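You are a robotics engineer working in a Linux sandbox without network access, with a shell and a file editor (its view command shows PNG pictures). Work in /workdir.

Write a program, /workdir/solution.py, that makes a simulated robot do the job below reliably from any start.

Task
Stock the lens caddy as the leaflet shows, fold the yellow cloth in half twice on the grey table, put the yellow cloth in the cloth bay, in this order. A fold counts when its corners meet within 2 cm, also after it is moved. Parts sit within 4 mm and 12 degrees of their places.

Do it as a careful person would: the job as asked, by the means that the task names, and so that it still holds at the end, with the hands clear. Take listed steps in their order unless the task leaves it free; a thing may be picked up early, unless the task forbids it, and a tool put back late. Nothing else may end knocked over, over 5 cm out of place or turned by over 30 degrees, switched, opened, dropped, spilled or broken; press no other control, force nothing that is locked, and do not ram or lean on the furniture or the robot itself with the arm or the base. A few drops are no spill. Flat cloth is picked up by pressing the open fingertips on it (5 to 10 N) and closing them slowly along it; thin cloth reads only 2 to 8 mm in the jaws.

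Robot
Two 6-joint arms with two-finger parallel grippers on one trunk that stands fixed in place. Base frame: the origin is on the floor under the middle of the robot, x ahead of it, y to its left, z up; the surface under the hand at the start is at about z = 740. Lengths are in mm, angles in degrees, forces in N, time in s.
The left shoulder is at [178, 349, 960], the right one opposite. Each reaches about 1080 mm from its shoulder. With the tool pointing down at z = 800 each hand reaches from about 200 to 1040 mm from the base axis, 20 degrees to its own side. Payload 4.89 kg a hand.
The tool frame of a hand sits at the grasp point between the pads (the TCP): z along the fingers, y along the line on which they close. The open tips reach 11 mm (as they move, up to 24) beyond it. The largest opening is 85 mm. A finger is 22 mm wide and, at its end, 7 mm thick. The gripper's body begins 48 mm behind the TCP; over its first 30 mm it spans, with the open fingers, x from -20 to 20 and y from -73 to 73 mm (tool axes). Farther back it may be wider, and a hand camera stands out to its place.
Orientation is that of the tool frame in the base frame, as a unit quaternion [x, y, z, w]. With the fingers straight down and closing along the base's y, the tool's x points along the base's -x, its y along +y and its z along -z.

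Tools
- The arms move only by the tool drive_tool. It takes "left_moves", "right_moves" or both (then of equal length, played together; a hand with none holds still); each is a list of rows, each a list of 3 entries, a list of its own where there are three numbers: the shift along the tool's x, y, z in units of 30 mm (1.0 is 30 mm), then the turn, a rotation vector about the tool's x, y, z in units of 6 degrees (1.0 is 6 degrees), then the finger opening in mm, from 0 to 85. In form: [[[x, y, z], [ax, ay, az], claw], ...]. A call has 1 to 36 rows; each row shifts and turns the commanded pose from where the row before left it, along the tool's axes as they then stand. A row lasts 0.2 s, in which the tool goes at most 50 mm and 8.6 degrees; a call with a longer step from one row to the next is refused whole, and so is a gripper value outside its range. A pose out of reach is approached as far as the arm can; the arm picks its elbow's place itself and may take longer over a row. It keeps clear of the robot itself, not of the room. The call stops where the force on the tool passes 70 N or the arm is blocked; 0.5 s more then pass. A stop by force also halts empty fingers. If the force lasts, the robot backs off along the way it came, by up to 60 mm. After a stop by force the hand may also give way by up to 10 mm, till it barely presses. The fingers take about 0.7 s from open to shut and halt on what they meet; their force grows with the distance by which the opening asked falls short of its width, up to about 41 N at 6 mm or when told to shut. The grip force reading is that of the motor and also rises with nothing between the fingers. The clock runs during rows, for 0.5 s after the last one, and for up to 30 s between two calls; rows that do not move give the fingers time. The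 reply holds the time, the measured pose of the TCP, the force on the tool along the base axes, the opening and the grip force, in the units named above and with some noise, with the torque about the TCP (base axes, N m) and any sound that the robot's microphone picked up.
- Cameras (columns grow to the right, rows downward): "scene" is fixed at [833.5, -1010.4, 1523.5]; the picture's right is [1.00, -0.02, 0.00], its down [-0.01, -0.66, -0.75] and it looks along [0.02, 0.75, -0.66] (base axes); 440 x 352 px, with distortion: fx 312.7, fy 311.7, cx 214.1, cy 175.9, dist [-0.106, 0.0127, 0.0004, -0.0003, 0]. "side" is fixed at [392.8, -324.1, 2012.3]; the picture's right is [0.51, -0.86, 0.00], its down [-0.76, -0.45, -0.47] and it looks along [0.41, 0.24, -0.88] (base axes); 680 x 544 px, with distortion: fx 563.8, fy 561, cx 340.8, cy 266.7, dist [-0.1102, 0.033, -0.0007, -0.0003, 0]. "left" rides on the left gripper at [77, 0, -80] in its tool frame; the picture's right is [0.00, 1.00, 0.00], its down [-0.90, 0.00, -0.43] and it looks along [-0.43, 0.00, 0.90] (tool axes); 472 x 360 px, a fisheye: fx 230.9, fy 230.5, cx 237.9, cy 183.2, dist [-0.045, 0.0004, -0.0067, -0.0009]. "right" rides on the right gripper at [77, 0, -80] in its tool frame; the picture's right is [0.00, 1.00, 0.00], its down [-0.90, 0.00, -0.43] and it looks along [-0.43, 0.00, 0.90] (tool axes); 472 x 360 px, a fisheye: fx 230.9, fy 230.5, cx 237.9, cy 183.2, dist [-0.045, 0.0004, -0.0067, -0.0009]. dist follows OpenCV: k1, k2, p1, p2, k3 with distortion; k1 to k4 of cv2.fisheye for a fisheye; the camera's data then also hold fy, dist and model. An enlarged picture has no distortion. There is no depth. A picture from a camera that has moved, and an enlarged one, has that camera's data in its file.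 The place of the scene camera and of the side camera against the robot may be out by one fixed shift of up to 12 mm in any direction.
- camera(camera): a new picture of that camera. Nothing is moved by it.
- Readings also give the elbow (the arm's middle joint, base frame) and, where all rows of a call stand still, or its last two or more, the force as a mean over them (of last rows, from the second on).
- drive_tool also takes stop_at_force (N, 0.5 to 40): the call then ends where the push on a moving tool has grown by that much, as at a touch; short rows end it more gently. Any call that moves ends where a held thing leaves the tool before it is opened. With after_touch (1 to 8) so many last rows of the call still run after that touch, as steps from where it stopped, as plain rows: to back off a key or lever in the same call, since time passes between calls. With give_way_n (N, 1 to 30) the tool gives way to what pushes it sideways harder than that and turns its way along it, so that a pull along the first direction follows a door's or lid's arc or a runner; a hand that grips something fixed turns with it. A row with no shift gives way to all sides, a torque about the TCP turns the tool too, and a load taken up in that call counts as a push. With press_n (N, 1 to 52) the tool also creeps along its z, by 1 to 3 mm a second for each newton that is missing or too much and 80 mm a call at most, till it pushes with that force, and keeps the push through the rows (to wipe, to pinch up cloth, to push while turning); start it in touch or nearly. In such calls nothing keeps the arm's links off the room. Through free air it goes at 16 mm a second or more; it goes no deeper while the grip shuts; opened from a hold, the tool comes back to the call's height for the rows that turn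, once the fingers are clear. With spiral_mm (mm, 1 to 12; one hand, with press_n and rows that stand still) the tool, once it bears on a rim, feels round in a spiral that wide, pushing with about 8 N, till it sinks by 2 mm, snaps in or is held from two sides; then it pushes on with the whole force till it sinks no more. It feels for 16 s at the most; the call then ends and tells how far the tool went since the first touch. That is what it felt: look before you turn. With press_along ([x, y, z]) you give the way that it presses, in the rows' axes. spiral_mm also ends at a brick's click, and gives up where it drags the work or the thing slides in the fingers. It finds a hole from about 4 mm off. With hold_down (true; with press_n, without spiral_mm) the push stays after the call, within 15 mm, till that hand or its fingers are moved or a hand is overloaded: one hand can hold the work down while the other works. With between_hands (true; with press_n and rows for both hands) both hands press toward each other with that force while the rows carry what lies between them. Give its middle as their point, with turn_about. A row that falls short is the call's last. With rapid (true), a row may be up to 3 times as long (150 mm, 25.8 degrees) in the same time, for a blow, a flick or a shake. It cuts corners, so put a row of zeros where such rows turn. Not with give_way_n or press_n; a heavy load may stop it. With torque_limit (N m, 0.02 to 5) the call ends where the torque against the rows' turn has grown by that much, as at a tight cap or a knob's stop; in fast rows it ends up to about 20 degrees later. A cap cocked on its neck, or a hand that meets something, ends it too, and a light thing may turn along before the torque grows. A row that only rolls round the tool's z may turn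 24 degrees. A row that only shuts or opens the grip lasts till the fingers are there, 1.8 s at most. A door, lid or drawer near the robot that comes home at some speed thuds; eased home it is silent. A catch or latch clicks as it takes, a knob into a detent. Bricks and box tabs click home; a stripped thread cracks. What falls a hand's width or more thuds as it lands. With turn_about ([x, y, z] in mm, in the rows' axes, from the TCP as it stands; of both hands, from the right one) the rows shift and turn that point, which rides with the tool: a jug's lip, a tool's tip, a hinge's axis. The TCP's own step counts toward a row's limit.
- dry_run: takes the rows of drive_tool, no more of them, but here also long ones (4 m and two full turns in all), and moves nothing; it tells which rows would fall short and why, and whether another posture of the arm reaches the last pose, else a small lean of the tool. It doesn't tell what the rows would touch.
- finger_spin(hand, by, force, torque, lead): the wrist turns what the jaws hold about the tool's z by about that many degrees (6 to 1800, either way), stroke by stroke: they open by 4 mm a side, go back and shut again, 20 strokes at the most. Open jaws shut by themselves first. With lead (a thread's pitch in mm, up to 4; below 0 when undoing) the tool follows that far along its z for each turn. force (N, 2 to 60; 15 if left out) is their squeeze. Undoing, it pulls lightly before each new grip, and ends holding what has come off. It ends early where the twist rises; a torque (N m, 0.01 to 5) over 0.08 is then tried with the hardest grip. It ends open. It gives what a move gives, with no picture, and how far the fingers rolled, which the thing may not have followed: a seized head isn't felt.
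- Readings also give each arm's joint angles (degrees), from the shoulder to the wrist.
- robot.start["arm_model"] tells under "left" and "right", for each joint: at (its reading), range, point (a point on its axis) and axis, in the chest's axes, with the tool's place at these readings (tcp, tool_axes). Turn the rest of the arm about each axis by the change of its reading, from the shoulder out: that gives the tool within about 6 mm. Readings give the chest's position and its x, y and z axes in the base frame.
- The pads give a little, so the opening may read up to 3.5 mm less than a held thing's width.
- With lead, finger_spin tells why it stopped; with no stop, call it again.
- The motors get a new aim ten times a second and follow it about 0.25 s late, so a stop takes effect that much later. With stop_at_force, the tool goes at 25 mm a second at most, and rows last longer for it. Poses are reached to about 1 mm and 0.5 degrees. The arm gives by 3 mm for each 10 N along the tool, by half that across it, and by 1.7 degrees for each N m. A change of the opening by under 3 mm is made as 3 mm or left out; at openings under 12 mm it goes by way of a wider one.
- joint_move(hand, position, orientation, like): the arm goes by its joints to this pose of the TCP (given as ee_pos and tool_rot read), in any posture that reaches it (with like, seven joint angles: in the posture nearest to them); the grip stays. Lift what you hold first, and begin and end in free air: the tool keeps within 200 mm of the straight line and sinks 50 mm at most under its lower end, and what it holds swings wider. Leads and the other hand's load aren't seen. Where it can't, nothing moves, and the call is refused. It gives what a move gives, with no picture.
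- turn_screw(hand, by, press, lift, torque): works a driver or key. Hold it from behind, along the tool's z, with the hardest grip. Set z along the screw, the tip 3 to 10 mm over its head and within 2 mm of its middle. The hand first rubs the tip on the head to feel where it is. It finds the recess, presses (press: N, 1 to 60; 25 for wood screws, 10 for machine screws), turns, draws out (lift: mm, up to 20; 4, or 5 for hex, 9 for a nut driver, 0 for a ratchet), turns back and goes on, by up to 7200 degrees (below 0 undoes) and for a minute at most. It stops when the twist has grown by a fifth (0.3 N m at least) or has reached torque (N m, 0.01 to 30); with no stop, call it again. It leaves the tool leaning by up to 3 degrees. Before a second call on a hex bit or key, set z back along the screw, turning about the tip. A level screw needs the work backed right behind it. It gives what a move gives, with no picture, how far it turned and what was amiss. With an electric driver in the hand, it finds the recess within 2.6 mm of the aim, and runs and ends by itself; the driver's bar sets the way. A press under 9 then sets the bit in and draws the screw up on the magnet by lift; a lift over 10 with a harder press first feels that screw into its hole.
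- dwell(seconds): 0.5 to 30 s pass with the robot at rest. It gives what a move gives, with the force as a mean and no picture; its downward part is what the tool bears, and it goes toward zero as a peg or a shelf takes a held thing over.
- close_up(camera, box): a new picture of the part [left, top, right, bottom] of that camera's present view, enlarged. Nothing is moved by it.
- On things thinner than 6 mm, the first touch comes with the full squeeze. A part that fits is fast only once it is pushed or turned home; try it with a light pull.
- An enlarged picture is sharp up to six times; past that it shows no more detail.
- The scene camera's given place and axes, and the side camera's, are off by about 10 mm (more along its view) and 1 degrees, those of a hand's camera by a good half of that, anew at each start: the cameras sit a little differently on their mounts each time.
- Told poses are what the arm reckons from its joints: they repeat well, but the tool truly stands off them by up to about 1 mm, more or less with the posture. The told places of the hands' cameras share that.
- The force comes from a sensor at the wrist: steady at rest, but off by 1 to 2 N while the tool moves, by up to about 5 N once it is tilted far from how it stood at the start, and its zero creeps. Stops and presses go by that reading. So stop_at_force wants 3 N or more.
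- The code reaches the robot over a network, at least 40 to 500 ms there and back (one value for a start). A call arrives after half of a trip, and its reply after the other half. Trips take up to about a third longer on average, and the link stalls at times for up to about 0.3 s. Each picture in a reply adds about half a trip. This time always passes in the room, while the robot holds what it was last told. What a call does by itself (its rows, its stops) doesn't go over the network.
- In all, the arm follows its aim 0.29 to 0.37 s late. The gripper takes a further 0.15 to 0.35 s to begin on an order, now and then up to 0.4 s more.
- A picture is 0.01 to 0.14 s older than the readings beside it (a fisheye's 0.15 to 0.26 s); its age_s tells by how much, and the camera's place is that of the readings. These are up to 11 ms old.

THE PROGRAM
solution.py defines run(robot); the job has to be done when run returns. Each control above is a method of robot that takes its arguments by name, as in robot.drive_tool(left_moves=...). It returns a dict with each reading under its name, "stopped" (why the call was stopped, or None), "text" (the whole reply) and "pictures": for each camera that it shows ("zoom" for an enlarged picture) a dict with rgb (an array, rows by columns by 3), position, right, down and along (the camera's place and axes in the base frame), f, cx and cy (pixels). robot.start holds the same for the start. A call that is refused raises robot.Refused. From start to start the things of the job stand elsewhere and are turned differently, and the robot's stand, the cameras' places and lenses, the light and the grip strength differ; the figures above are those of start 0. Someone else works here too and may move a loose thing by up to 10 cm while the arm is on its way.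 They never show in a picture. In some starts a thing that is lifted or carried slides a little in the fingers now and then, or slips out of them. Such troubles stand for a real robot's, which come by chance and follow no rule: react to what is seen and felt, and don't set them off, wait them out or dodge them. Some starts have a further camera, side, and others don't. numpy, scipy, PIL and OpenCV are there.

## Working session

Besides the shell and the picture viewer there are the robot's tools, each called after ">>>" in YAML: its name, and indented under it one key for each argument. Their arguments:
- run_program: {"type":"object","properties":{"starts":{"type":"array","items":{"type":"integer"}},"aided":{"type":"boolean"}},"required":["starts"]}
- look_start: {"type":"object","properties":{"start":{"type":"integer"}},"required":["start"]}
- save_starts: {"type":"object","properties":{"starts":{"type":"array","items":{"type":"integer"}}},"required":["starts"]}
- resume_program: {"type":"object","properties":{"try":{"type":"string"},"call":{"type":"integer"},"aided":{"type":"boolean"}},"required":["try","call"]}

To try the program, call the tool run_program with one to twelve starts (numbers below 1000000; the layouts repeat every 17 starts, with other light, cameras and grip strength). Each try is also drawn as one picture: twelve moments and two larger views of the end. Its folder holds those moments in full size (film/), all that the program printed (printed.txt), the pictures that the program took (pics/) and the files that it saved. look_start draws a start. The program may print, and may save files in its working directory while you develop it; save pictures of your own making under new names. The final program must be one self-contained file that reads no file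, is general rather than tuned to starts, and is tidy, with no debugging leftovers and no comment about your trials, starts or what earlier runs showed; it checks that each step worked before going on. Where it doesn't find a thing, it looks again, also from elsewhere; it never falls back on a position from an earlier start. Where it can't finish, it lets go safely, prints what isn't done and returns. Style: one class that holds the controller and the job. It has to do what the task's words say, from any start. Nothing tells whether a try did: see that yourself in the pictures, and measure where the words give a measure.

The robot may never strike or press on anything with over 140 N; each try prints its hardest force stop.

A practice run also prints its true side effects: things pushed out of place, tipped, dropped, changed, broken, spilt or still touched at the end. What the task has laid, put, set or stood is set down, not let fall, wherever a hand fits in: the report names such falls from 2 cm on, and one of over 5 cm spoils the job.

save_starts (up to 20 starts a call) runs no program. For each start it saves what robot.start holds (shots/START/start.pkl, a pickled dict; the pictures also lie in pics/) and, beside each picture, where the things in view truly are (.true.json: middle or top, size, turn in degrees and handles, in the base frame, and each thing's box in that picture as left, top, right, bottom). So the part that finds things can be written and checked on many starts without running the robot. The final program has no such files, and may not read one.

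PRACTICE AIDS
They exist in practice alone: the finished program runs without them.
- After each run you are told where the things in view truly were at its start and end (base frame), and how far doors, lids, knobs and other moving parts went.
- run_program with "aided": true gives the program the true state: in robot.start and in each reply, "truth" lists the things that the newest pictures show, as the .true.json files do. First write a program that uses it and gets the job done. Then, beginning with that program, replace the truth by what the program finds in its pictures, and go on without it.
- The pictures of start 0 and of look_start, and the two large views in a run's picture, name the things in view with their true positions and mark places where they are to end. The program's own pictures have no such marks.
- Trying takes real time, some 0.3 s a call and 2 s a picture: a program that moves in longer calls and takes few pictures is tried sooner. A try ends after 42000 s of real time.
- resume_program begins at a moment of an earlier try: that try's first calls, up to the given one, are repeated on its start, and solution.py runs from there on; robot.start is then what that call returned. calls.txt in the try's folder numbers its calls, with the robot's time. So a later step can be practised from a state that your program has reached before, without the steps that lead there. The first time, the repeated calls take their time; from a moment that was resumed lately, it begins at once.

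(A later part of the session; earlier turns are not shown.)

```bash
cd /workdir && cat src/75_fold.py src/80_job.py src/dev.py build.sh
```

```text
    # ------------------------------------------------- folding it and stowing it

    def plan_fold(self, lane, width):
        """The cost of folding a cloth of this width at this y, and the rotation in which each hand clamps it."""
        span = width - 2 * INSET
        cost, poses = self.easiest({hand: self.clamp_options(hand, lane + SIDE[hand] * span / 2, [SIDE[hand]], self.dev_leans)
                                    for hand in HANDS})
        if poses is None:
            return cost, None
        flats = {hand: self.attitude(pose) for hand, pose in poses.items()}
        ahead, up, swing = FOLD_DRAW[-1]
        return cost + self.face_stance(flats, np.array([self.table[0][0] + ahead, lane, TABLE_Z + up]), 0, swing, span)[0] / 2, flats

    def folding_lanes(self, width):
        return {lane: self.plan_fold(lane, width)[0] for lane in range(-300, 41, 20)}

    def free_corners(self, guesses):
        """The corners of the cloth's part that lies on the table, each from its hand's camera and near its guess; or None."""
        corners = []
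        for hand, guess in zip(HANDS, guesses):
            local = self.plane((-60, -90), (60, 45), 1.0, 0) * [1, SIDE[hand], 1]
            grid = np.r_[guess, TABLE_Z + 2] + local
            picture = self.look(hand, grid[::20, ::20])
            mask = self.cloth_mask(picture, self.project(picture, grid), 300)
            self.keep("free", dict(p=picture, guess=guess, t=self.truth("yellow cloth")))
            if mask is None:
                return None
            reach = np.where(mask, local @ [-1, SIDE[hand], 0], -np.inf)
            corners.append(grid[reach >= reach.max() - 2, :2].mean(0))
            self.note("free", picture=picture, marks=np.r_[corners[-1], TABLE_Z + 2])
        self.dev_free(corners)
        return np.array(corners)

    def fold(self, cloth, corners):
        """Folds the cloth, whose near corners stand out over the table's edge, in half.

        It is lifted by them, its other half is drawn in over the edge, and they are laid back on that half's corners.
        Returns the place near which it then lies.
        """
        edge, lane, width = self.table[0][0], corners[:, 1].mean(), np.ptp(corners[:, 1])
        cost, flats = self.plan_fold(lane, width)
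        self.note("fold", cost, corners - [edge, 0], *[self.pose_of(hand, np.array([edge, lane, 0]), flat) for hand, flat in (flats or {}).items()])
        lanes = {hand: lane + SIDE[hand] * (width / 2 - INSET) for hand in HANDS}
        if flats is None or not self.clamp(cloth, flats, lanes, 1 + 3 * self.folds):
            return cloth["middle"]

        def stations(way, origin, heading=0.0, rise=0.0):
            return [(np.r_[origin, TABLE_Z + up + rise] + self.turn(heading).apply([ahead, 0, 0]), heading, swing)
                    for ahead, up, swing in way]

        tabs = edge - 3 - corners[:, 0]
        folded = (self.carry(*stations(FOLD_HANG, [edge, lane]), step=20.0, rest=5) and not self.dev_peek("hang")
                  and self.carry(*stations(FOLD_DRAW, [edge, lane]), step=18.0, rest=3))
        free = corners + [45, 0]
        for way, step in ((FOLD_BACK, 12.0), (FOLD_DOWN, 5.0)):
            self.dev_peek("look")
            free = self.free_corners(free) if folded else None
            folded = free is not None
            if folded:
                places = free + np.c_[tabs, [0, 0]]
                heading = self.heading(places[0] - places[1]) - 90
                folded = self.carry(*stations(way, places.mean(0), heading, 3 * self.folds), step=step, rest=3)
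        self.dev_peek("placed")
        self.folds = (self.folds + 1) * folded
        self.unclamp(32)
        return self.station[:3] + [50, 0, 0]

    def misfit(self, cloth, sides):
        """By how many mm the folded cloth's outline misses a rectangle with these sides."""
        _, short, long = self.rectangle(cloth)
        seen = 2 * np.linalg.norm([short, long], axis=1)
        gaps = (seen.prod() - cloth["area"] * CLOTH ** 2) / seen.sum()
        self.note("misfit", seen, gaps, cloth["area"])
        return max(np.abs(seen - sides).max(), 2 * gaps)

    def plan_stow(self, lane, aside):
        """The cost, the hand's rotation in the clamp and the stations of stowing the cloth, held this far aside of its middle."""
        best = np.inf, None, None
        options = self.clamp_options(WORKER, lane + aside, (1, -1), (30, 35))
        for cost, pose, _ in islice(self.allowed(WORKER, options, (0,)), 12):
            flats = {WORKER: self.attitude(pose)}
            for way in self.caddy[1].apply(AROUND[[0, 1, 3]]):
                heading = self.wrap(self.heading(way), -30)
                middle = self.in_caddy(BAY_MIDDLE * [1, 1, 0]) + aside * np.cross(UP, way)
                stations = [(middle + ahead * way + up * UP, heading, swing) for ahead, up, swing in OVER_WALL]
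                total = cost + 3 * self.face_stance(flats, *stations[-1], 0)[0]
                if total < best[0]:
                    total += self.face_stance(flats, *stations[1], 0)[0]
                    best = min(best, (total, flats, stations), key=lambda plan: plan[0])
        return best

    def stow(self, cloth, corners):
        """Takes the folded cloth by its open side, which stands out over the table's edge, and lays it into the bay.

        Returns the place near which it then lies.
        """
        lane, aside = corners[:, 1].mean(), self.dev_aside * self.open_side
        cost, flats, stations = self.plan_stow(lane, aside)
        self.note("stow", cost, corners - [self.table[0][0], 0], flats and self.pose_of(WORKER, np.r_[corners[0], 0], flats[WORKER]), stations and stations[-1])
        if flats is None or not self.clamp(cloth, flats, {WORKER: lane + aside}, 9):
            return cloth["middle"]
        here = self.station[:3]
        lift = [(here + [0, 0, 30], 0, 0), (here + [50, 0, 190], 0, -30)]
        if (self.carry(*lift, step=15.0, rest=3) and not self.dev_peek("hang")
                and self.carry((stations[0][0] + 50 * UP, *stations[0][1:]), stations[0], step=20.0, rest=3)):
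            self.dev_peek("wall")
            self.carry(*stations[1:], step=10.0, rest=2)
        self.dev_peek("placed")
        self.unclamp(14)
        return self.station[:3] + self.turn(self.station[3]).apply([45, 0, 0])

    def in_bay(self, cloth):
        """Whether the cloth lies on the bay's floor, within its walls."""
        outline = np.c_[cloth["outline"], np.full(len(cloth["outline"]), TABLE_Z)]
        local = self.caddy[1].inv().apply(outline - self.caddy[0]) - BAY_MIDDLE
        self.note("in bay", (np.abs(local[:, :2]) - BAY_HALF).max(0), np.percentile(cloth["height"][cloth["depth"] > 3], [10, 50, 90, 99]))
        return (np.abs(local[:, :2]) < BAY_HALF + 2).all()

    # ----------------------------------------------------------------- the job

    def prepare(self):
        """Finds the table and the things on it, and how both hands' cameras sit."""
        self.find_table()
        self.find_things()
        for _ in range(2):
            self.park(WORKER)
            if self.calibrate(OTHER[WORKER]):
                break
            self.park(OTHER[WORKER])
            self.find_things()
        self.park(OTHER[WORKER])

    def stock_caddy(self):
        """Puts every part that isn't in its hole there, in the leaflet's order."""
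        for name in PARTS:
            self.stock(name)

    def survey_room(self):
        """Brings the map of the table up to date; returns the place near which the cloth lies, or None."""
        pictures = self.overview("right")
        self.leaflet = self.spot_leaflet(pictures)
        self.map_room()
        points = self.spot_cloth(pictures)
        return np.median(points, 0) if len(points) else None

    def check_room(self):
        """Makes sure that the caddy still stands where it did."""
        self.park(OTHER[WORKER])
        if not self.check_caddy():
            self.find_things()
        self.map_room()

    def next_step(self, cloth):
        """The step that the cloth is ready for as it lies now; None once it lies folded in the bay."""
        slack = np.interp(len(self.steps), [15, MOST_STEPS], [0, 10])
        if self.folds == 2 and self.misfit(cloth, [CLOTH / 2, CLOTH / 2]) < 30 + slack + 100 * self.stowed:
            if not self.stowed:
                return self.stow
            if self.in_bay(cloth):
                return None
        if self.folds == 1 and self.misfit(cloth, [CLOTH / 2, CLOTH]) < 26 + slack:
            return self.fold_again
        if self.folds == 0 and self.flaw(cloth) < 12 + slack:
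            askew = np.ptp(self.diagonals(cloth)) > 9 and self.steps[-2:] != [self.true_up] * 2
            return self.true_up if askew else self.fold_across
        return self.shake_out

    def fold_and_stow(self):
        """Folds the cloth twice and puts it into the bay, laying it out anew whenever a step has turned out badly."""
        near = self.survey_room()
        while len(self.steps) < MOST_STEPS and not self.dev_late():
            if self.folds == 2 and self.steps[-1] == self.fold_again:
                self.check_room()
            cloth = self.find_cloth(near)
            self.pairs("folds %d" % self.folds)
            self.stowed = self.ground(cloth["middle"]) > TABLE_Z
            step = self.next_step(cloth)
            step = self.dev_step(step)
            if step is None:
                return
            if self.steps[-2:] == [step] * 2:
                step = self.shake_out
            if self.folds == 2 and step == self.shake_out:
                self.last_area = 1.0
            self.steps.append(step)
            self.note("STEP", step.__name__, len(self.steps), cloth["area"])
            near = step(cloth)
        raise self.Unfinished("the cloth could not be folded neatly")

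    # DEV ONLY
    logf = None
    count = 0
    def note(self, *a, picture=None, shape=None, body=None, image=None, marks=None):
        import time
        if Job.logf is None:
            Job.logf = open("log.txt", "w"); Job.t0 = time.time()
        def f(x):
            if isinstance(x, (float, np.floating)): return "%.2f" % x
            if isinstance(x, np.ndarray): return str(np.round(x.astype(float), 1).tolist()).replace(" ", "")
            return str(x)
        tag = ""
        if picture is not None or image is not None:
            Job.count += 1; tag = "n%03d" % Job.count
            im = image if image is not None else picture["rgb"].copy()
            im = np.ascontiguousarray(im)
            if shape is not None and body is not None:
                pts, _, _ = shape(picture, body)
                for u in self.project(picture, body[0] + body[1].apply(pts)):
                    if np.abs(u).max() < 5000: cv2.circle(im, (int(u[0] * 16), int(u[1] * 16)), 10, (255, 0, 255), -1, cv2.LINE_AA, 4)
            if marks is not None:
                for u in self.project(picture, np.asarray(marks, float).reshape(-1, 3)):
                    if np.abs(u).max() < 5000: cv2.circle(im, (int(u[0]), int(u[1])), 3, (255, 0, 0), 1)
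            cv2.imwrite(tag + "_" + str(a[0]).replace(" ", "_")[:20] + ".jpg", im[..., ::-1], [1, 92])
        print("%5.0f %6.1f c%d" % (time.time() - Job.t0, self.now["time_s"], getattr(self.robot, "calls", 0)), tag, *map(f, a), file=Job.logf, flush=True)
    def keep(self, name, data):
        import pickle
        def slim(x):
            if isinstance(x, dict): return {k: slim(v) for k, v in x.items() if k not in ("tone", "hsv", "open") and not isinstance(k, tuple)}
            if isinstance(x, (list, tuple)): return [slim(v) for v in x]
            return x
        Job.count += 1
        pickle.dump(slim(data), open("k%03d_%s.pkl" % (Job.count, name), "wb"))
    def truth(self, name):
        return getattr(self.robot, "seen", {}).get(name)


class Counted:
    def __init__(s, r):
        s.r, s.calls, s.start, s.Refused, s.seen = r, 0, r.start, r.Refused, {}
        s.take(r.start)
    def take(s, out):
        for t in out.get("truth") or []: s.seen[t["name"]] = t
    def __getattr__(s, k):
        def call(**kw):
            s.calls += 1; out = getattr(s.r, k)(**kw); s.take(out); return out
        return call



def _cl(s, tag=''):
    c = s.truth('yellow cloth')
    if not c: return None
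    q = np.array(c['own_corners'])
    s.note('CL', tag, q.astype(int).tolist(), c['top_z'], c['lies_open'], 'sides', np.linalg.norm(q - np.roll(q, 1, 0), axis=1).round(), 'diag', np.linalg.norm(q[:2] - q[2:], axis=1).round())
    return q
def _shot(s, tag, centre, size=420, cams=('scene', 'side')):
    for cam in cams:
        c = s.robot.start['pictures'].get(cam)
        if c is None: continue
        c = s.mounted(c, np.zeros(6)); u = s.project(c, np.array(centre, float)); k = size / 2 * c['f'] / np.linalg.norm(centre - c['eye'])
        H, W = c['rgb'].shape[:2]
        try: r = s.robot.close_up(camera=cam, box=[int(max(0, u[0] - k)), int(max(0, u[1] - k)), int(min(W, u[0] + k)), int(min(H, u[1] + k))])
        except s.robot.Refused: continue
        s.note(tag + '_' + cam, image=r['pictures']['zoom']['rgb'])
def _hang(s): s.cl('hang'); s.note('widths', s.width('left'), s.width('right')); return True
Job.cl, Job.shot, Job.dev_hang, Job.dev_laid = _cl, _shot, _hang, lambda s: s.cl('laid')
def _setup(s):
    tb = s.truth('grey table'); tc = np.array(tb.get('top', tb.get('centre')))[:2]
    s.table = np.array([tc - [242, 585], tc + [242, 585]]); cd = s.truth('lens caddy')
    s.caddy = np.r_[cd['centre'][:2], TABLE_Z], s.turn(cd['yaw'])
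    s.parts = {n: (np.r_[s.truth(n)['centre'][:2], TABLE_Z], Rotation.identity()) for n in PARTS if s.truth(n)}
    s.leaflet = np.r_[tc + [47, -370], TABLE_Z]; s.map_room()
Job.dev_setup = _setup
def _tq(s): return np.array(s.truth('yellow cloth')['own_corners'], float)
def _shake(s, way, amp, n, rows=1):
    out = {}
    for h in s.pinched:
        d = s.attitude(s.pose(h)).inv().apply(np.array(way, float) * amp) / 30
        row = lambda k: [(k * d / rows).tolist(), [0, 0, 0], 0.0]
        out[h] = [row(.5)] * rows + ([row(-1)] * rows + [row(1)] * rows) * n + [row(-.5)] * rows + [row(0)] * 6
    s.drive(out, rapid=True)
def _flip(s):
    s.facing += 180; s.pinched = {h: (-side, tw - 180, p) for h, (side, tw, p) in s.pinched.items()}
def _view(s, tag):
    c = s.see_cloth(np.array(s.truth('yellow cloth')['centre'])); return c, s.cl('STATE ' + tag)
Job.tq, Job.dev_shake, Job.dev_flip, Job.view = _tq, _shake, _flip, _view
KEEP = 'pinched facing opening mount skews grey table caddy parts stocked free clutter heap'.split()
def _save(s, **more):
    s.now = s.robot.dwell(seconds=0.5)
    import pickle
    pickle.dump({**{k: getattr(s, k) for k in KEEP}, **more}, open('state_%.1f.pkl' % s.now['time_s'], 'wb')); s.note('SAVED')
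def _load(s):
    import pickle, glob
    fs = sorted(f for dt in (0, -.1, -.2, -.3, -.4, -.5, -.6, -.7, -.8, -.9, -1.0) for f in glob.glob('/workdir/runs/*_start%d/state_%.1f.pkl' % (s.S, s.robot.t0 + dt)))
    if not fs: return False
    for k, v in pickle.load(open(fs[-1], 'rb')).items(): setattr(s, k, v)
    s.note('LOADED', fs[-1]); return True
Job.save, Job.load = _save, _load
def _free(s, corners):
    q = s.cl('look'); s.note('free corners', *corners, 'err', *[(q[np.linalg.norm(q[:, :2] - c, axis=1).argmin()] - np.r_[c, 740]) for c in corners])
Job.dev_free = _free
Job.dev_tag = ''
def _trust(s, corner):
    return int(np.linalg.norm(s.tq()[:, :2] - corner['place'], axis=1).min()) if s.truth('yellow cloth') else -1
Job.dev_trust = _trust
def _pairs(s, tag):
    if not s.truth('yellow cloth'): return
    q = s.tq(); d = np.linalg.norm(q[:, None] - q, axis=-1)
    s.note('PAIRS', tag, 'ab %d cd %d | ad %d bc %d | ac %d bd %d' % (d[0, 1], d[2, 3], d[0, 3], d[1, 2], d[0, 2], d[1, 3]))
Job.pairs = _pairs
Job.dev_scoop, Job.dev_lever, Job.dev_limit = 55.0, 50.0, 1e9
Job.dev_late = lambda s: s.now['time_s'] > s.dev_limit
Job.dev_splay, Job.dev_iron, Job.dev_grip, Job.dev_step = 0.25, 3.0, (32.0, 10, 1), lambda s, step: step
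def _held(s, name, picture, body, foot, upright):
    t = s.truth(name)
    if not t: return
    mid = s.height(name) / 2 * UP
    s.note('HELD', name, 'true-prior', np.array(t['centre']) - foot - upright.apply(mid), 'true-fit', np.array(t['centre']) - body[0] - body[1].apply(mid), 'tilt true', t.get('tilt'), 'prior', s.tilt((foot, upright)), 'fit', s.tilt(body))
Job.dev_held = _held
Job.dev_press, Job.dev_speed, Job.dev_leans, Job.dev_aside, Job.dev_shots = 4, 8.0, (40, 35, 30), 15.0, ()
def _peek(s, tag):
    if tag in s.dev_shots or 'all' in s.dev_shots:
        for h in HANDS:
            if np.abs(s.pose(h) - HOME[h]).max() > 50:
                p = s.look(h); s.note(tag + '_' + h, image=p['rgb']); mid = s.tips(h)
        s.shot(tag, mid + [40, 0, 0], 380, ('scene',))
    s.cl(tag); s.pairs(tag)
Job.dev_peek = _peek
#!/bin/bash
# dev build: ./build.sh main.py
cd /workdir; cat src/[0-9]*.py src/dev.py > lib.py; cat lib.py $1 > solution.py; python3 -m py_compile solution.py && date
```

```bash
cd /workdir && cat src/15_room.py src/20_camera.py src/25_table.py src/30_caddy.py
```

```text
    # ------------------------------------------------------ room round the hand

    @staticmethod
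    def tip_length(opening):
        """How far the fingertips reach beyond the tool point at this opening."""
        return np.interp(opening, [0, 20, 35, 50, 65, 85], [24.3, 23.8, 22.7, 20.7, 17.5, 11.0])

    def hand_boxes(self, opening):
        """Fingers (eight boxes), palm, body and camera as low and high corners in the tool frame."""
        tip, pad = self.tip_length(opening), opening / 2
        finger = [((-11, pad, tip - 18), (11, pad + 8, tip)),
                  ((-13, pad, tip - 36), (13, pad + 15, tip - 18)),
                  ((-18, pad, tip - 50), (18, pad + 24, tip - 36)),
                  ((-20, max(pad - 10, 0), -78), (20, max(pad + 31, 62), tip - 50))]
        mirrored = [((a[0], -b[1], a[2]), (b[0], -a[1], b[2])) for a, b in finger]
        body = [((-20, -40, -78), (20, 40, -48)), ((-42, -50, -200), (42, 50, -78)),
                ((42, -25, -112), (102, 25, -62))]
        return np.array(finger + mirrored + body, float)

    def corners(self, pose, opening):
        """The corners of the hand's boxes in the base frame."""
        boxes = self.hand_boxes(opening)
        picks = np.indices((2, 2, 2)).reshape(3, -1).T
        return pose[:3] + self.attitude(pose).apply(boxes[:, picks, [0, 1, 2]].reshape(-1, 3))

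    def fits(self, hand, pose, margin=0.0, opening=None):
        """Whether the arm can take the pose and stay this far off the wall behind the table."""
        if self.spare_reach(hand, pose) < min(margin, 0):
            return False
        if self.table is None:
            return True
        wrist = pose[:3] - WRIST_BACK * self.attitude(pose).apply(UP)
        points = np.vstack([self.corners(pose, opening or self.opening[hand]), wrist + [70, 0, 60]])
        frame = np.where(points[:, 2] > WINDOW_Z, WINDOW_FRAME, 0.0)
        return (points[:, 0] + frame).max() < self.table[1][0] - margin

    def gap(self, pose, opening, points):
        """The least distance from the hand to any of these points."""
        local = self.attitude(pose).inv().apply(points - pose[:3])
        local = local[np.linalg.norm(local, axis=1) < 230][:, None]
        boxes = self.hand_boxes(opening)
        outside = np.maximum(np.maximum(boxes[:, 0] - local, local - boxes[:, 1]), 0)
        return np.linalg.norm(outside, axis=-1).min(initial=100.0)

    # ----------------------------------------------------------------- cameras

    @staticmethod
    def project(picture, points):
        """The pixels at which a picture shows these points."""
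        seen = (np.asarray(points, float) - picture["eye"]) @ picture["axes"]
        if picture.get("model") == "fisheye":
            aside = np.maximum(np.hypot(seen[..., 0], seen[..., 1]), 1e-9)
            angle = np.minimum(np.arctan2(aside, seen[..., 2]), 1.4)
            scale = angle * np.polyval(np.r_[picture["dist"][::-1], 1.0], angle ** 2) / aside
        else:
            scale = 1 / np.maximum(seen[..., 2], 1e-3)
        focal = np.array([picture["f"], picture.get("fy", picture["f"])])
        return seen[..., :2] * scale[..., None] * focal + [picture["cx"], picture["cy"]]

    @staticmethod
    def sample(image, pixels, outside=0.0):
        """The image's values at these pixels."""
        flat = np.clip(pixels.reshape(-1, 2), -9, 9999).astype(np.float32)
        grid = np.resize(flat, (len(flat) // 1000 + 1, 1000, 2))
        values = cv2.remap(np.asarray(image, np.float32), grid, None, cv2.INTER_LINEAR,
                           borderValue=(outside,) * 4)
        return values.reshape(-1, *image.shape[2:])[:len(flat)].reshape(*pixels.shape[:-1], *image.shape[2:])

    @staticmethod
    def mounted(picture, mount):
        """The picture with its camera put right by the mount's shift and turn."""
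        u, _, v = np.linalg.svd(np.array([picture["right"], picture["down"], picture["along"]]).T)
        axes = u @ v
        return dict(picture, eye=picture["position"] + axes @ mount[:3],
                    axes=axes @ Rotation.from_rotvec(mount[3:], degrees=True).as_matrix())

    def camera_at(self, hand, pose):
        """The hand's camera, without a picture, as it stands at a pose."""
        rotation = self.attitude(pose)
        told = {key: rotation.apply(self.lens[hand][key]) for key in ("position", "right", "down", "along")}
        told["position"] += pose[:3]
        return self.mounted({**self.lens[hand], **told}, self.mount[hand])

    def look(self, hand, points=None):
        """A new picture from a hand's camera, enlarged to the points if any are given."""
        pose = self.pose(hand)
        box = None
        if points is not None:
            pixels = self.project(self.camera_at(hand, pose), points).reshape(-1, 2)
            low = np.maximum(pixels.min(0) - 3, 0)
            high = np.minimum(pixels.max(0) + 3, self.lens[hand]["rgb"].shape[1::-1])
            if 20 < (high - low).min() and (high - low).max() < 300:
                box = [int(edge) for edge in np.r_[low, high]]
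        if box:
            picture = self.robot.close_up(camera=hand, box=box)["pictures"]["zoom"]
        else:
            picture = self.robot.camera(camera=hand)["pictures"][hand]
        return self.develop(hand, picture, pose, self.width(hand))

    def develop(self, hand, picture, pose, opening):
        """Adds to a picture its true camera, what the fingers hide, and colours set by the table's grey."""
        self.skews[hand].append(picture["position"] - pose[:3] - self.attitude(pose).apply(CAMERA_PLACE))
        position = picture["position"] - np.median(self.skews[hand], 0)
        picture = self.mounted(dict(picture, hand=hand, position=position, opening=opening), self.mount[hand])
        rgb = picture["rgb"].astype(np.float32)
        hidden = np.zeros(rgb.shape[:2], np.uint8)
        if picture.get("model") == "fisheye":
            rows, columns = np.indices(hidden.shape)
            hidden[np.hypot(columns - picture["cx"], rows - picture["cy"]) > 0.99 * picture["f"]] = 1
        margin = 1.5 if self.mount[hand].any() else 6.0
        boxes = self.hand_boxes(opening)[:9]
        boxes[3, 0, 1], boxes[7, 1, 1] = max(boxes[3, 0, 1], 10), min(boxes[7, 1, 1], -10)
        boxes[8, 1, 2] = -55
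        for low, high in boxes:
            corners = np.stack(np.meshgrid(*np.linspace(low - margin, high + margin, 4).T), -1).reshape(-1, 3)
            pixels = self.project(picture, pose[:3] + self.attitude(pose).apply(corners))
            cv2.fillConvexPoly(hidden, cv2.convexHull(np.clip(pixels, -3000, 3000).astype(np.int32)), 1)
        picture["open"] = 1.0 - hidden
        shown = rgb[hidden == 0]
        grey = shown[(np.ptp(shown, axis=1) < 0.2 * shown.max(1)) & (shown @ [1, -1.84, 1] > 0) & (shown.max(1) < 250)]
        if len(grey) > 500:
            grey = grey[grey.sum(1) > 0.6 * np.percentile(grey.sum(1), 90)]
            self.grey[hand] = np.maximum(np.median(grey, 0), 30)
        picture["tone"] = cv2.GaussianBlur(rgb, (0, 0), 0.7) / self.grey[hand].astype(np.float32)
        picture["hsv"] = cv2.cvtColor(picture["tone"], cv2.COLOR_RGB2HSV)
        return picture

    def coloured(self, picture, colour):
        """Which pixels show this colour."""
        hue, saturation, value = np.moveaxis(picture["hsv"], -1, 0)
        if colour in COLOURS:
            first, last, pale, dark = COLOURS[colour]
            red, _, blue = np.moveaxis(picture["rgb"], -1, 0)
            glare = (colour == "yellow") & (red > 248) & (blue < 200)
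            return ((hue - first) % 360 < last - first + 12 * glare) & (saturation * (1 + glare) > pale) & (value > dark)
        if colour == "black":
            return value < 0.47
        if colour == "dusky":
            return (value < 0.34) | self.coloured(picture, "violet")
        if colour == "brown":
            return (value < 0.85) & (saturation < 0.55)
        if colour in ("white", "steel"):
            return (saturation < 0.25) & (value > 0.25)
        return value > -1

    @staticmethod
    def plane(low, high, pitch, z):
        """A level grid of points, indexed by x and then by y."""
        x, y = np.meshgrid(np.arange(low[0], high[0], pitch), np.arange(low[1], high[1], pitch), indexing="ij")
        return np.stack([x, y, np.full(x.shape, float(z))], -1)

    def share(self, pictures, images, grid):
        """The mean of an image per picture over the pictures that show each grid point, and their count."""
        total, count = np.zeros(grid.shape[:-1]), np.zeros(grid.shape[:-1])
        for picture, image in zip(pictures, images):
            pixels = self.project(picture, grid)
            shown = self.sample(picture["open"], pixels) > 0.99
            total += shown * self.sample(image, pixels)
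            count += shown
        return total / np.maximum(count, 1), count

    def viewpoint(self, hand, point, distance, yaw, lean=0.0):
        """The pose at which the camera sees the point from that far, clear of the fingers, or None.

        With no lean the fingers point straight down. The hand leans out as far as reach and wall demand.
        """
        point = np.asarray(point, float)
        yaw = self.wrap(yaw, self.bearing(hand, point))
        out = self.outward(hand, point, yaw)
        for more in range(0, 55, 5):
            pose = np.array([0, 0, 0, yaw, lean + more * out[0], more * out[1]], float)
            pose[:3] = point - self.attitude(pose).apply(distance * SIGHT + CAMERA_PLACE)
            if self.fits(hand, pose, 10) and self.corners(pose, 85.0)[:, 2].min() > TABLE_Z + 115:
                return pose
        return None

    # ---------------------------------------------------- fitting known shapes

    def drawn(self, picture, body, points, tangents):
        """Pixels and pixel normals of a body's edge points, and the pixels per mm at each."""
        places = body[0] + body[1].apply(points)
        pixels = self.project(picture, places)
        along = self.unit(self.project(picture, places + 0.5 * body[1].apply(tangents)) - pixels)
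        normals = np.stack([along[:, 1], -along[:, 0]], -1)
        across = self.unit(np.cross(body[1].apply(tangents), places - picture["eye"]))
        scale = np.abs(np.sum((self.project(picture, places + across) - pixels) * normals, -1))
        return pixels, normals, np.maximum(scale, 0.1)

    def edge_strength(self, picture, pixels, normals, blur):
        """How clearly, from 0 to 1, the picture has an edge across each normal."""
        key = ("tensor", round(blur, 1))
        if key not in picture:
            smooth = cv2.GaussianBlur(np.log(picture["tone"] + 0.12), (0, 0), max(0.6, 0.6 * blur))
            dy, dx = np.gradient(smooth, axis=(0, 1))
            tensor = np.stack([(dx * dx).sum(-1), (dx * dy).sum(-1), (dy * dy).sum(-1)], -1)
            picture[key] = cv2.GaussianBlur(tensor, (0, 0), max(0.5, 0.5 * blur)) * (1.5 + blur) ** 2
        xx, xy, yy = np.moveaxis(self.sample(picture[key], pixels), -1, 0)
        across = xx * normals[..., 0] ** 2 + 2 * xy * normals[..., 0] * normals[..., 1] + yy * normals[..., 1] ** 2
        step = np.sqrt(np.maximum(across, 0)) - np.sqrt(np.maximum(xx + yy - across, 0))
        return np.maximum(step, 0) / (np.abs(step) + 0.12)

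    def sweep(self, picture, shape, body, shifts, pitch):
        """How well the shape fits the picture at each of these shifts from the body's place."""
        points, tangents, patches = shape(picture, body)
        _, normals, scale = self.drawn(picture, body, points, tangents)
        pixels = self.project(picture, body[0] + shifts[:, None] + body[1].apply(points))
        shown = self.sample(picture["open"], pixels) > 0.99
        strength = self.edge_strength(picture, pixels, normals, 0.5 * pitch * np.median(scale))
        score = np.where(shown, strength, 0.15).mean(1)
        right = []
        for colour, places in patches.items():
            pixels = self.project(picture, body[0] + shifts[:, None] + body[1].apply(places))
            shown = self.sample(picture["open"], pixels) > 0.99
            right.append(np.where(shown, self.sample(self.coloured(picture, colour), pixels), 0.5).mean(1))
        return score * np.mean(right, 0) ** 2 if right else score

    def search(self, picture, shape, body, span, pitch):
        """The best fit of the shape within span of the body's place, and its score."""
        shifts = self.plane((-span, -span), (span + 0.1, span + 0.1), pitch, 0).reshape(-1, 3)
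        scores = self.sweep(picture, shape, body, shifts, pitch)
        return (body[0] + shifts[scores.argmax()], body[1]), scores.max()

    def match(self, picture, shape, body, reach):
        """Pairs the shape's edge points with the nearest clear edges within reach mm of them."""
        points, tangents, _ = shape(picture, body)
        pixels, normals, scale = self.drawn(picture, body, points, tangents)
        offsets = np.linspace(-1, 1, 41) * (reach * scale[:, None] + 1.5)
        line = pixels[:, None] + offsets[..., None] * normals[:, None]
        aside = normals[:, None, ::-1] * [1, -1]
        strip = sum(self.sample(picture["tone"], line + k * aside) for k in (-1.5, 0, 1.5)) / 3
        slope = np.linalg.norm(ndimage.gaussian_filter1d(strip, 1.5, axis=1, order=1), axis=-1)
        slope /= (strip.mean((1, 2))[:, None] + 0.12) * np.diff(offsets)[:, :1]
        peak = (slope > np.roll(slope, 1, 1)) & (slope >= np.roll(slope, -1, 1))
        peak[:, [0, -1]] = False
        best = (slope * peak * np.exp(-np.linspace(-1.3, 1.3, 41) ** 2)).argmax(1)
        index = np.arange(len(points))
        shown = self.sample(picture["open"], line).min(1) > 0.99
        found = shown & peak[index, best] & (slope[index, best] > 0.03)
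        return dict(picture=picture, points=points[found], pixels=line[index, best][found],
                    normals=normals[found] / scale[found, None], shown=shown.sum())

    def solve(self, matches, body, slack, axes=Rotation.identity()):
        """Moves the body, by about slack along and about the axes, onto its matched edges.

        With twelve slacks the camera's mount is fitted too. Returns the body and how
        much of its visible outline lies on edges.
        """
        slack = np.asarray(slack, float)
        free = slack > 0
        hand = matches[0]["picture"]["hand"]

        def unpack(values):
            change = np.zeros(len(slack))
            change[free] = values * slack[free]
            swing = Rotation.from_rotvec(axes.apply(change[3:6]), degrees=True)
            return (body[0] + axes.apply(change[:3]), swing * body[1]), change[6:]

        def misses(values):
            moved, mount = unpack(values)
            out = []
            for pair in matches:
                picture = self.mounted(pair["picture"], mount) if len(mount) else pair["picture"]
                pixels = self.project(picture, moved[0] + moved[1].apply(pair["points"]).reshape(-1, 3))
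                out.append(np.sum((pixels - pair["pixels"]) * pair["normals"], -1))
            return np.concatenate(out + [0.3 * values])

        if sum(len(pair["points"]) for pair in matches) < 12:
            return body, 0.0
        rough = least_squares(misses, np.zeros(free.sum()), loss="soft_l1", f_scale=0.3)
        fine = least_squares(misses, rough.x, loss="cauchy", f_scale=0.3)
        moved, mount = unpack(fine.x)
        if len(mount):
            self.mount[hand] = mount
        pixel = np.concatenate([np.linalg.norm(pair["normals"], axis=-1) for pair in matches])
        close = np.sum(np.abs(fine.fun[:-free.sum()]) < np.maximum(0.7, pixel))
        return moved, close / sum(pair["shown"] for pair in matches)

    def align(self, picture, shape, body, slack, reaches=(2.5, 1.2), axes=Rotation.identity()):
        """Fits the shape to the picture's edges from close by."""
        quality = 0.0
        for reach in reaches:
            body, quality = self.solve([self.match(picture, shape, body, reach)], body, slack, axes)
        return body, quality

    # --------------------------------------------------------------- the table

    def survey(self, hand, views):
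        """Pictures of the table from high above, for views given as x, y and lean."""
        pictures = []
        for x, y, lean in views:
            pose = self.viewpoint(hand, [x, y, TABLE_Z], 420, 0, lean)
            if pose is not None and not self.travel(hand, pose, rest=2):
                pictures.append(self.look(hand))
                if self.held:
                    self.carried()
                    pictures[-1] = self.without(pictures[-1], [self.held])
        return pictures

    def spot_table(self, pictures):
        """The low and high corner of the table's top, or None."""
        grid = self.plane((250, -1000), (1300, 800), 4.0, TABLE_Z)
        grey = [(picture["hsv"][..., 1] < 0.13) & (picture["hsv"][..., 2] > 0.55)
                & (picture["tone"] @ [1, -1.88, 1] > 0) for picture in pictures]
        top = self.share(pictures, grey, grid)[0]
        bounds = np.zeros((2, 2))
        for axis, least in ((1, 800), (0, 380)):
            steps = ndimage.gaussian_filter1d(top.sum(1 - axis), 1.0, order=1)
            line = grid[..., axis].mean(1 - axis)
            pairs = (steps[:, None] - steps) * (line - line[:, None] > least)
            bounds[:, axis] = line[list(np.unravel_index(pairs.argmax(), pairs.shape))]
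            top *= np.abs(grid[..., 1] - (bounds[1, 1] - 300)) < 300
        return bounds if pairs.max() > 20 else None

    def find_table(self):
        """Finds the table's top from above, with both hands' cameras."""
        for _ in range(2):
            pictures = self.survey("right", [(560, -400, 0), (820, -330, 26)])
            self.park("right")
            pictures += self.survey("left", [(560, 30, 0), (560, 330, 0), (840, 330, 26), (840, 30, 26)])
            self.table = self.spot_table(pictures)
            if self.table is not None:
                return
        raise self.Unfinished("the table was not found")

    def overview(self, hand):
        """Pictures of the table from a hand's side."""
        self.park(OTHER[hand])
        self.opening[hand] = self.opening[hand] if self.held else 85.0
        (front, right), (back, left) = self.table
        lanes = left - np.array([110, 370, 630]) if hand == "left" else right + np.array([260, 520])
        near, far = [[(x, y, lean) for y in lanes] for x, lean in ((front + 110, 0), (back - 150, 10))]
        return self.survey(hand, near + far[::-1])

    def spot_leaflet(self, pictures):
        """The middle of the lower edge of the leaflet on its easel, or None."""
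        foot = np.array([[0, -EASEL_HALF, 2], [0, EASEL_HALF, 2]])
        corners = np.vstack([foot, foot[::-1] + EASEL_TOP])
        sides = np.roll(corners, -1, 0) - corners
        points = (corners + np.linspace(0.05, 0.95, 20)[:, None, None] * sides).reshape(-1, 3)
        outline = points, np.tile(self.unit(sides), (20, 1)), {}
        shifts = self.plane((-50, -50), (50, 50), 5.0, 0).reshape(-1, 3)
        best, most = None, 0.3
        for place in self.plane(self.table[0] + [50, 200], self.table[1] - [100, 150], 100.0, TABLE_Z).reshape(-1, 3):
            body = place, Rotation.identity()
            scores = np.mean([self.sweep(picture, lambda *_: outline, body, shifts, 5.0) for picture in pictures], 0)
            if scores.max() > most:
                best, most = place + shifts[scores.argmax()], scores.max()
        self.note("leaflet", best, most)
        return best

    # --------------------------------------------------------------- the caddy

    def in_caddy(self, point):
        return self.caddy[0] + self.caddy[1].apply(point)

    def hole(self, name):
        """Where a part's foot stands when it is in its hole."""
        return self.in_caddy([*PARTS[name]["hole"][:2], CADDY_FLOOR])

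    def caddy_shape(self, picture, body):
        """The rims of the empty holes and the walls' upper edges."""
        points, tangents = [], []
        for name, part in PARTS.items():
            if name not in self.stocked:
                x, y, radius = part["hole"]
                angle = np.linspace(0, 2 * np.pi, 40, endpoint=False)
                ring = np.stack([np.cos(angle), np.sin(angle), 0 * angle], -1)
                points.append([x, y, FOAM_TOP] + radius * ring)
                tangents.append(np.cross(UP, ring))
        eye = body[1].inv().apply(picture["eye"] - body[0])
        for axis in (0, 1):
            for sign in (-1, 1):
                wall = np.zeros((int(CADDY_HALF[1 - axis] / 8), 3))
                wall[:, axis] = sign * CADDY_HALF[axis]
                wall[:, 1 - axis] = np.linspace(-0.95, 0.95, len(wall)) * CADDY_HALF[1 - axis]
                wall[:, 2] = CADDY_TOP if sign * eye[axis] < CADDY_HALF[axis] else 0.5
                points.append(wall)
                tangents.append(np.tile(np.eye(3)[1 - axis], (len(wall), 1)))
        return np.concatenate(points), np.concatenate(tangents), {}

    def spot_caddy(self, pictures):
        """The caddy's rough place from its blue bay and dark foam, or None."""
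        grid = self.plane(self.table[0] - 30, self.table[1] + 30, 5.0, TABLE_Z + 20)
        blue = [self.coloured(picture, "blue") | self.stowed & self.coloured(picture, "yellow") for picture in pictures]
        dark = [tint | (picture["hsv"][..., 2] < 0.62) for tint, picture in zip(blue, pictures)]
        blue, dark = (self.share(pictures, masks, grid)[0].astype(np.float32) for masks in (blue, dark))
        around = self.plane((-200, -200), (201, 201), 5.0, 0)
        best, most = None, 0.75
        for angle in range(0, 360, 3):
            local = self.turn(-angle).apply(around.reshape(-1, 3))[:, :2].reshape(*around.shape[:2], 2)
            outside = (np.abs(local) - CADDY_HALF).max(-1)
            bay, foam = (outside < 0) & (local[..., 1] > -15), (outside < 0) & (local[..., 1] < -15)
            rim = (outside > 4) & (outside < 20)
            score = (cv2.filter2D(blue, -1, bay / bay.sum() - 0.5 * foam / foam.sum() - 0.5 * rim / rim.sum())
                     + cv2.filter2D(dark, -1, 0.7 * (foam / foam.sum() - rim / rim.sum())))
            if score.max() > most:
                most = score.max()
                best = grid.reshape(-1, 3)[score.argmax()] * [1, 1, 0] + TABLE_Z * UP, self.turn(angle)
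        self.note("spot caddy", most)
        return best

    def fit_caddy(self, picture, span):
        """The caddy as a picture shows it, within span of where it was, and the fit's quality."""
        turns = [self.turn(angle) * self.caddy[1] for angle in ((-2.5, 0, 2.5) if span > 6 else (0,))]
        body, _ = max((self.search(picture, self.caddy_shape, (self.caddy[0], rotation), span, 2.0)
                       for rotation in turns), key=lambda found: found[1])
        slack = [3, 3, 0, 0, 0, 2 if span > 6 else 0.2] if self.mount[picture["hand"]].any() else [3, 3, 5, 0.5, 0.5, 2]
        return self.align(picture, self.caddy_shape, body, slack, (3.0, 1.5, 1.0))

    def foam_corners(self):
        return self.in_caddy([[x, y, FOAM_TOP] for x in (-102, 102) for y in (-168, -8)])

    def calibrate(self, hand):
        """Finds how the hand's camera sits on its mount, from views of the caddy's holes."""
        self.opening[hand] = 85.0
        matches = []
        for yaw, distance, lean, aside in CALIBRATION_VIEWS:
            middle = self.in_caddy(FOAM_MIDDLE)
            yaw += self.bearing(hand, middle)
            poses = (self.viewpoint(hand, middle + self.turn(yaw).apply([0, aside, 0]), distance + more, yaw, lean)
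                     for more in range(0, 200, 25))
            pose = next((pose for pose in poses if pose is not None), None)
            if pose is None or self.travel(hand, pose, TABLE_Z + 160, rest=2):
                continue
            picture = self.look(hand, self.foam_corners())
            body, quality = self.fit_caddy(picture, 26)
            if quality > 0.55:
                matches.append(self.match(picture, self.caddy_shape, body, 1.0))
        if len(matches) < 4:
            return False
        slack = [20, 20, 0, 0, 0, 5, 1, 1, 1, 0.12, 0.12, 0.12]
        body, quality = self.solve(matches, self.caddy, slack)
        matches = [self.match(self.mounted(pair["picture"], self.mount[hand]), self.caddy_shape, body, 1.0)
                   for pair in matches]
        body, quality = self.solve(matches, body, slack)
        self.note("calibration", hand, self.mount[hand], quality, body[0], body[1].as_euler("ZYX", degrees=True)[0])
        if quality < 0.65:
            self.mount[hand] = np.zeros(6)
            return False
        self.caddy = body
        return True
```

```bash
cd /workdir && cat t24.py e16.py sh2.sh ed.py
```

```text
from devlib import *
def ld(f):
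    d=pickle.load(open(f,'rb')); j=job(0); ps=[]
    for p in d['p']:
        eye,axes=p['eye'],p['axes']; p=redevelop(j,p); p['eye'],p['axes']=eye,axes; ps.append(p)
    return j,ps,d
def show(f,T=500,size=340):
    j,ps,d=ld(f); t=d['t']; q=np.array(t['own_corners'],float); mid=np.r_[t['centre'][:2],742.]
    g=j.plane(mid-size/2,mid+size/2,1.0,742.)
    H=j.relief(ps,g); g2=g+H[...,None]*UP
    im=np.mean([j.sample(p['tone'],j.project(p,g2)) for p in ps],0)
    m=j.cloth_mask(ps[0],j.project(ps[0],g),500)
    sh=im[...,:2].mean(-1); sh=ndimage.gaussian_filter(sh,.8); lo,hi=np.percentile(sh[m],[1,99.5]); a=np.clip((sh-lo)/(hi-lo),0,1)*255
    a=np.repeat(a[...,None],3,-1).astype(np.uint8); a[~m]=(60,60,120)
    b=cv2.applyColorMap(np.clip((H+2)/16*255,0,255).astype(np.uint8),cv2.COLORMAP_TURBO)[...,::-1].copy(); b[~m]=128
    out=[]
    for im in (a,b):
        im=cv2.resize(im,(T,T),interpolation=cv2.INTER_CUBIC)
        for k,c in enumerate(q):
            u=tuple(int(v) for v in ((c[:2]-g[0,0,:2])*T/size)[::-1]); cv2.circle(im,u,3,(255,0,0),-1); cv2.putText(im,'abcd'[k]+str(int(c[2]-740)),(u[0]+3,u[1]-3),0,.5,(255,0,0),1,cv2.LINE_AA)
        out.append(im)
    return out
if __name__=='__main__':
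    ims=[]
    for a in sys.argv[3:]:
        r,i=a.split(':'); ims+=show(sorted(glob.glob(f'runs/{r}/k*_cloth.pkl'))[int(i)],int(sys.argv[2]))
    grid(ims,int(sys.argv[1]))
def main(s):
    import time
    t0 = time.time(); rng = np.random.default_rng(s.S)
    Job.dev_late = lambda s: time.time() - t0 > 9000
    def step(s, step):
        if step is None:
            s.note('DONE'); step = s.shake_out
        Job.dev_splay = rng.choice([0.25, 0.55]); Job.dev_iron = rng.choice([2.0, 4.0])
        Job.dev_grip = [(30.0, 9, 1), (30.0, 9, 0), (46.0, 9, 1), (46.0, 9, 0)][rng.integers(4)]
        s.note('VAR', Job.dev_splay, Job.dev_iron)
        s.steps = s.steps[-8:]
        return step
    Job.dev_step = step
    s.prepare(); s.stock_caddy(); s.note('STOCKED', len(s.stocked), s.now['time_s'])
    for _ in range(5):
        try: s.fold_and_stow()
        except Job.Unfinished as e: s.note('UNFINISHED', e)
        except Exception:
            import traceback; s.note('CRASH', traceback.format_exc())
            if s.pinched: s.unpinch(False)
        if s.dev_late(): break
    s.note('END')
#!/bin/bash
# sh2.sh RUN_startS [exclude] [width]
cut -c7- /workdir/runs/$1/log.txt | sed 's/, /,/g; s/\.0\([],]\)/\1/g; s/  */ /g; s/ sides .*//' | grep -vE "${2:-^$}|_scene$|_side$|_left$|_right$| free$|unshifted| hold | corners \(|lay plan|widths|stretched|calibration" | cut -c1-${3:-170}
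import re
def sub(f,a,b):
    f='/workdir/src/'+f; s=open(f).read(); assert s.count(a)==1,(f,a,s.count(a)); open(f,'w').write(s.replace(a,b))
def cut(name):
    """remove a method from whichever file has it; returns (file, position)"""
    import glob
    for f in glob.glob('/workdir/src/[0-9]*.py'):
        s=open(f).read(); m=re.search(r'(    @staticmethod\n)?    def '+name+r'\(.*?\n\n(?=    (def |@|# -)|\Z)',s,re.S)
        if m: open(f,'w').write(s[:m.start()]+s[m.end():]); return f,m.start()
    raise KeyError(name)
def put(name,text):
    f,i=cut(name); s=open(f).read(); open(f,'w').write(s[:i]+text.strip('\n')+'\n\n'+s[i:])
```

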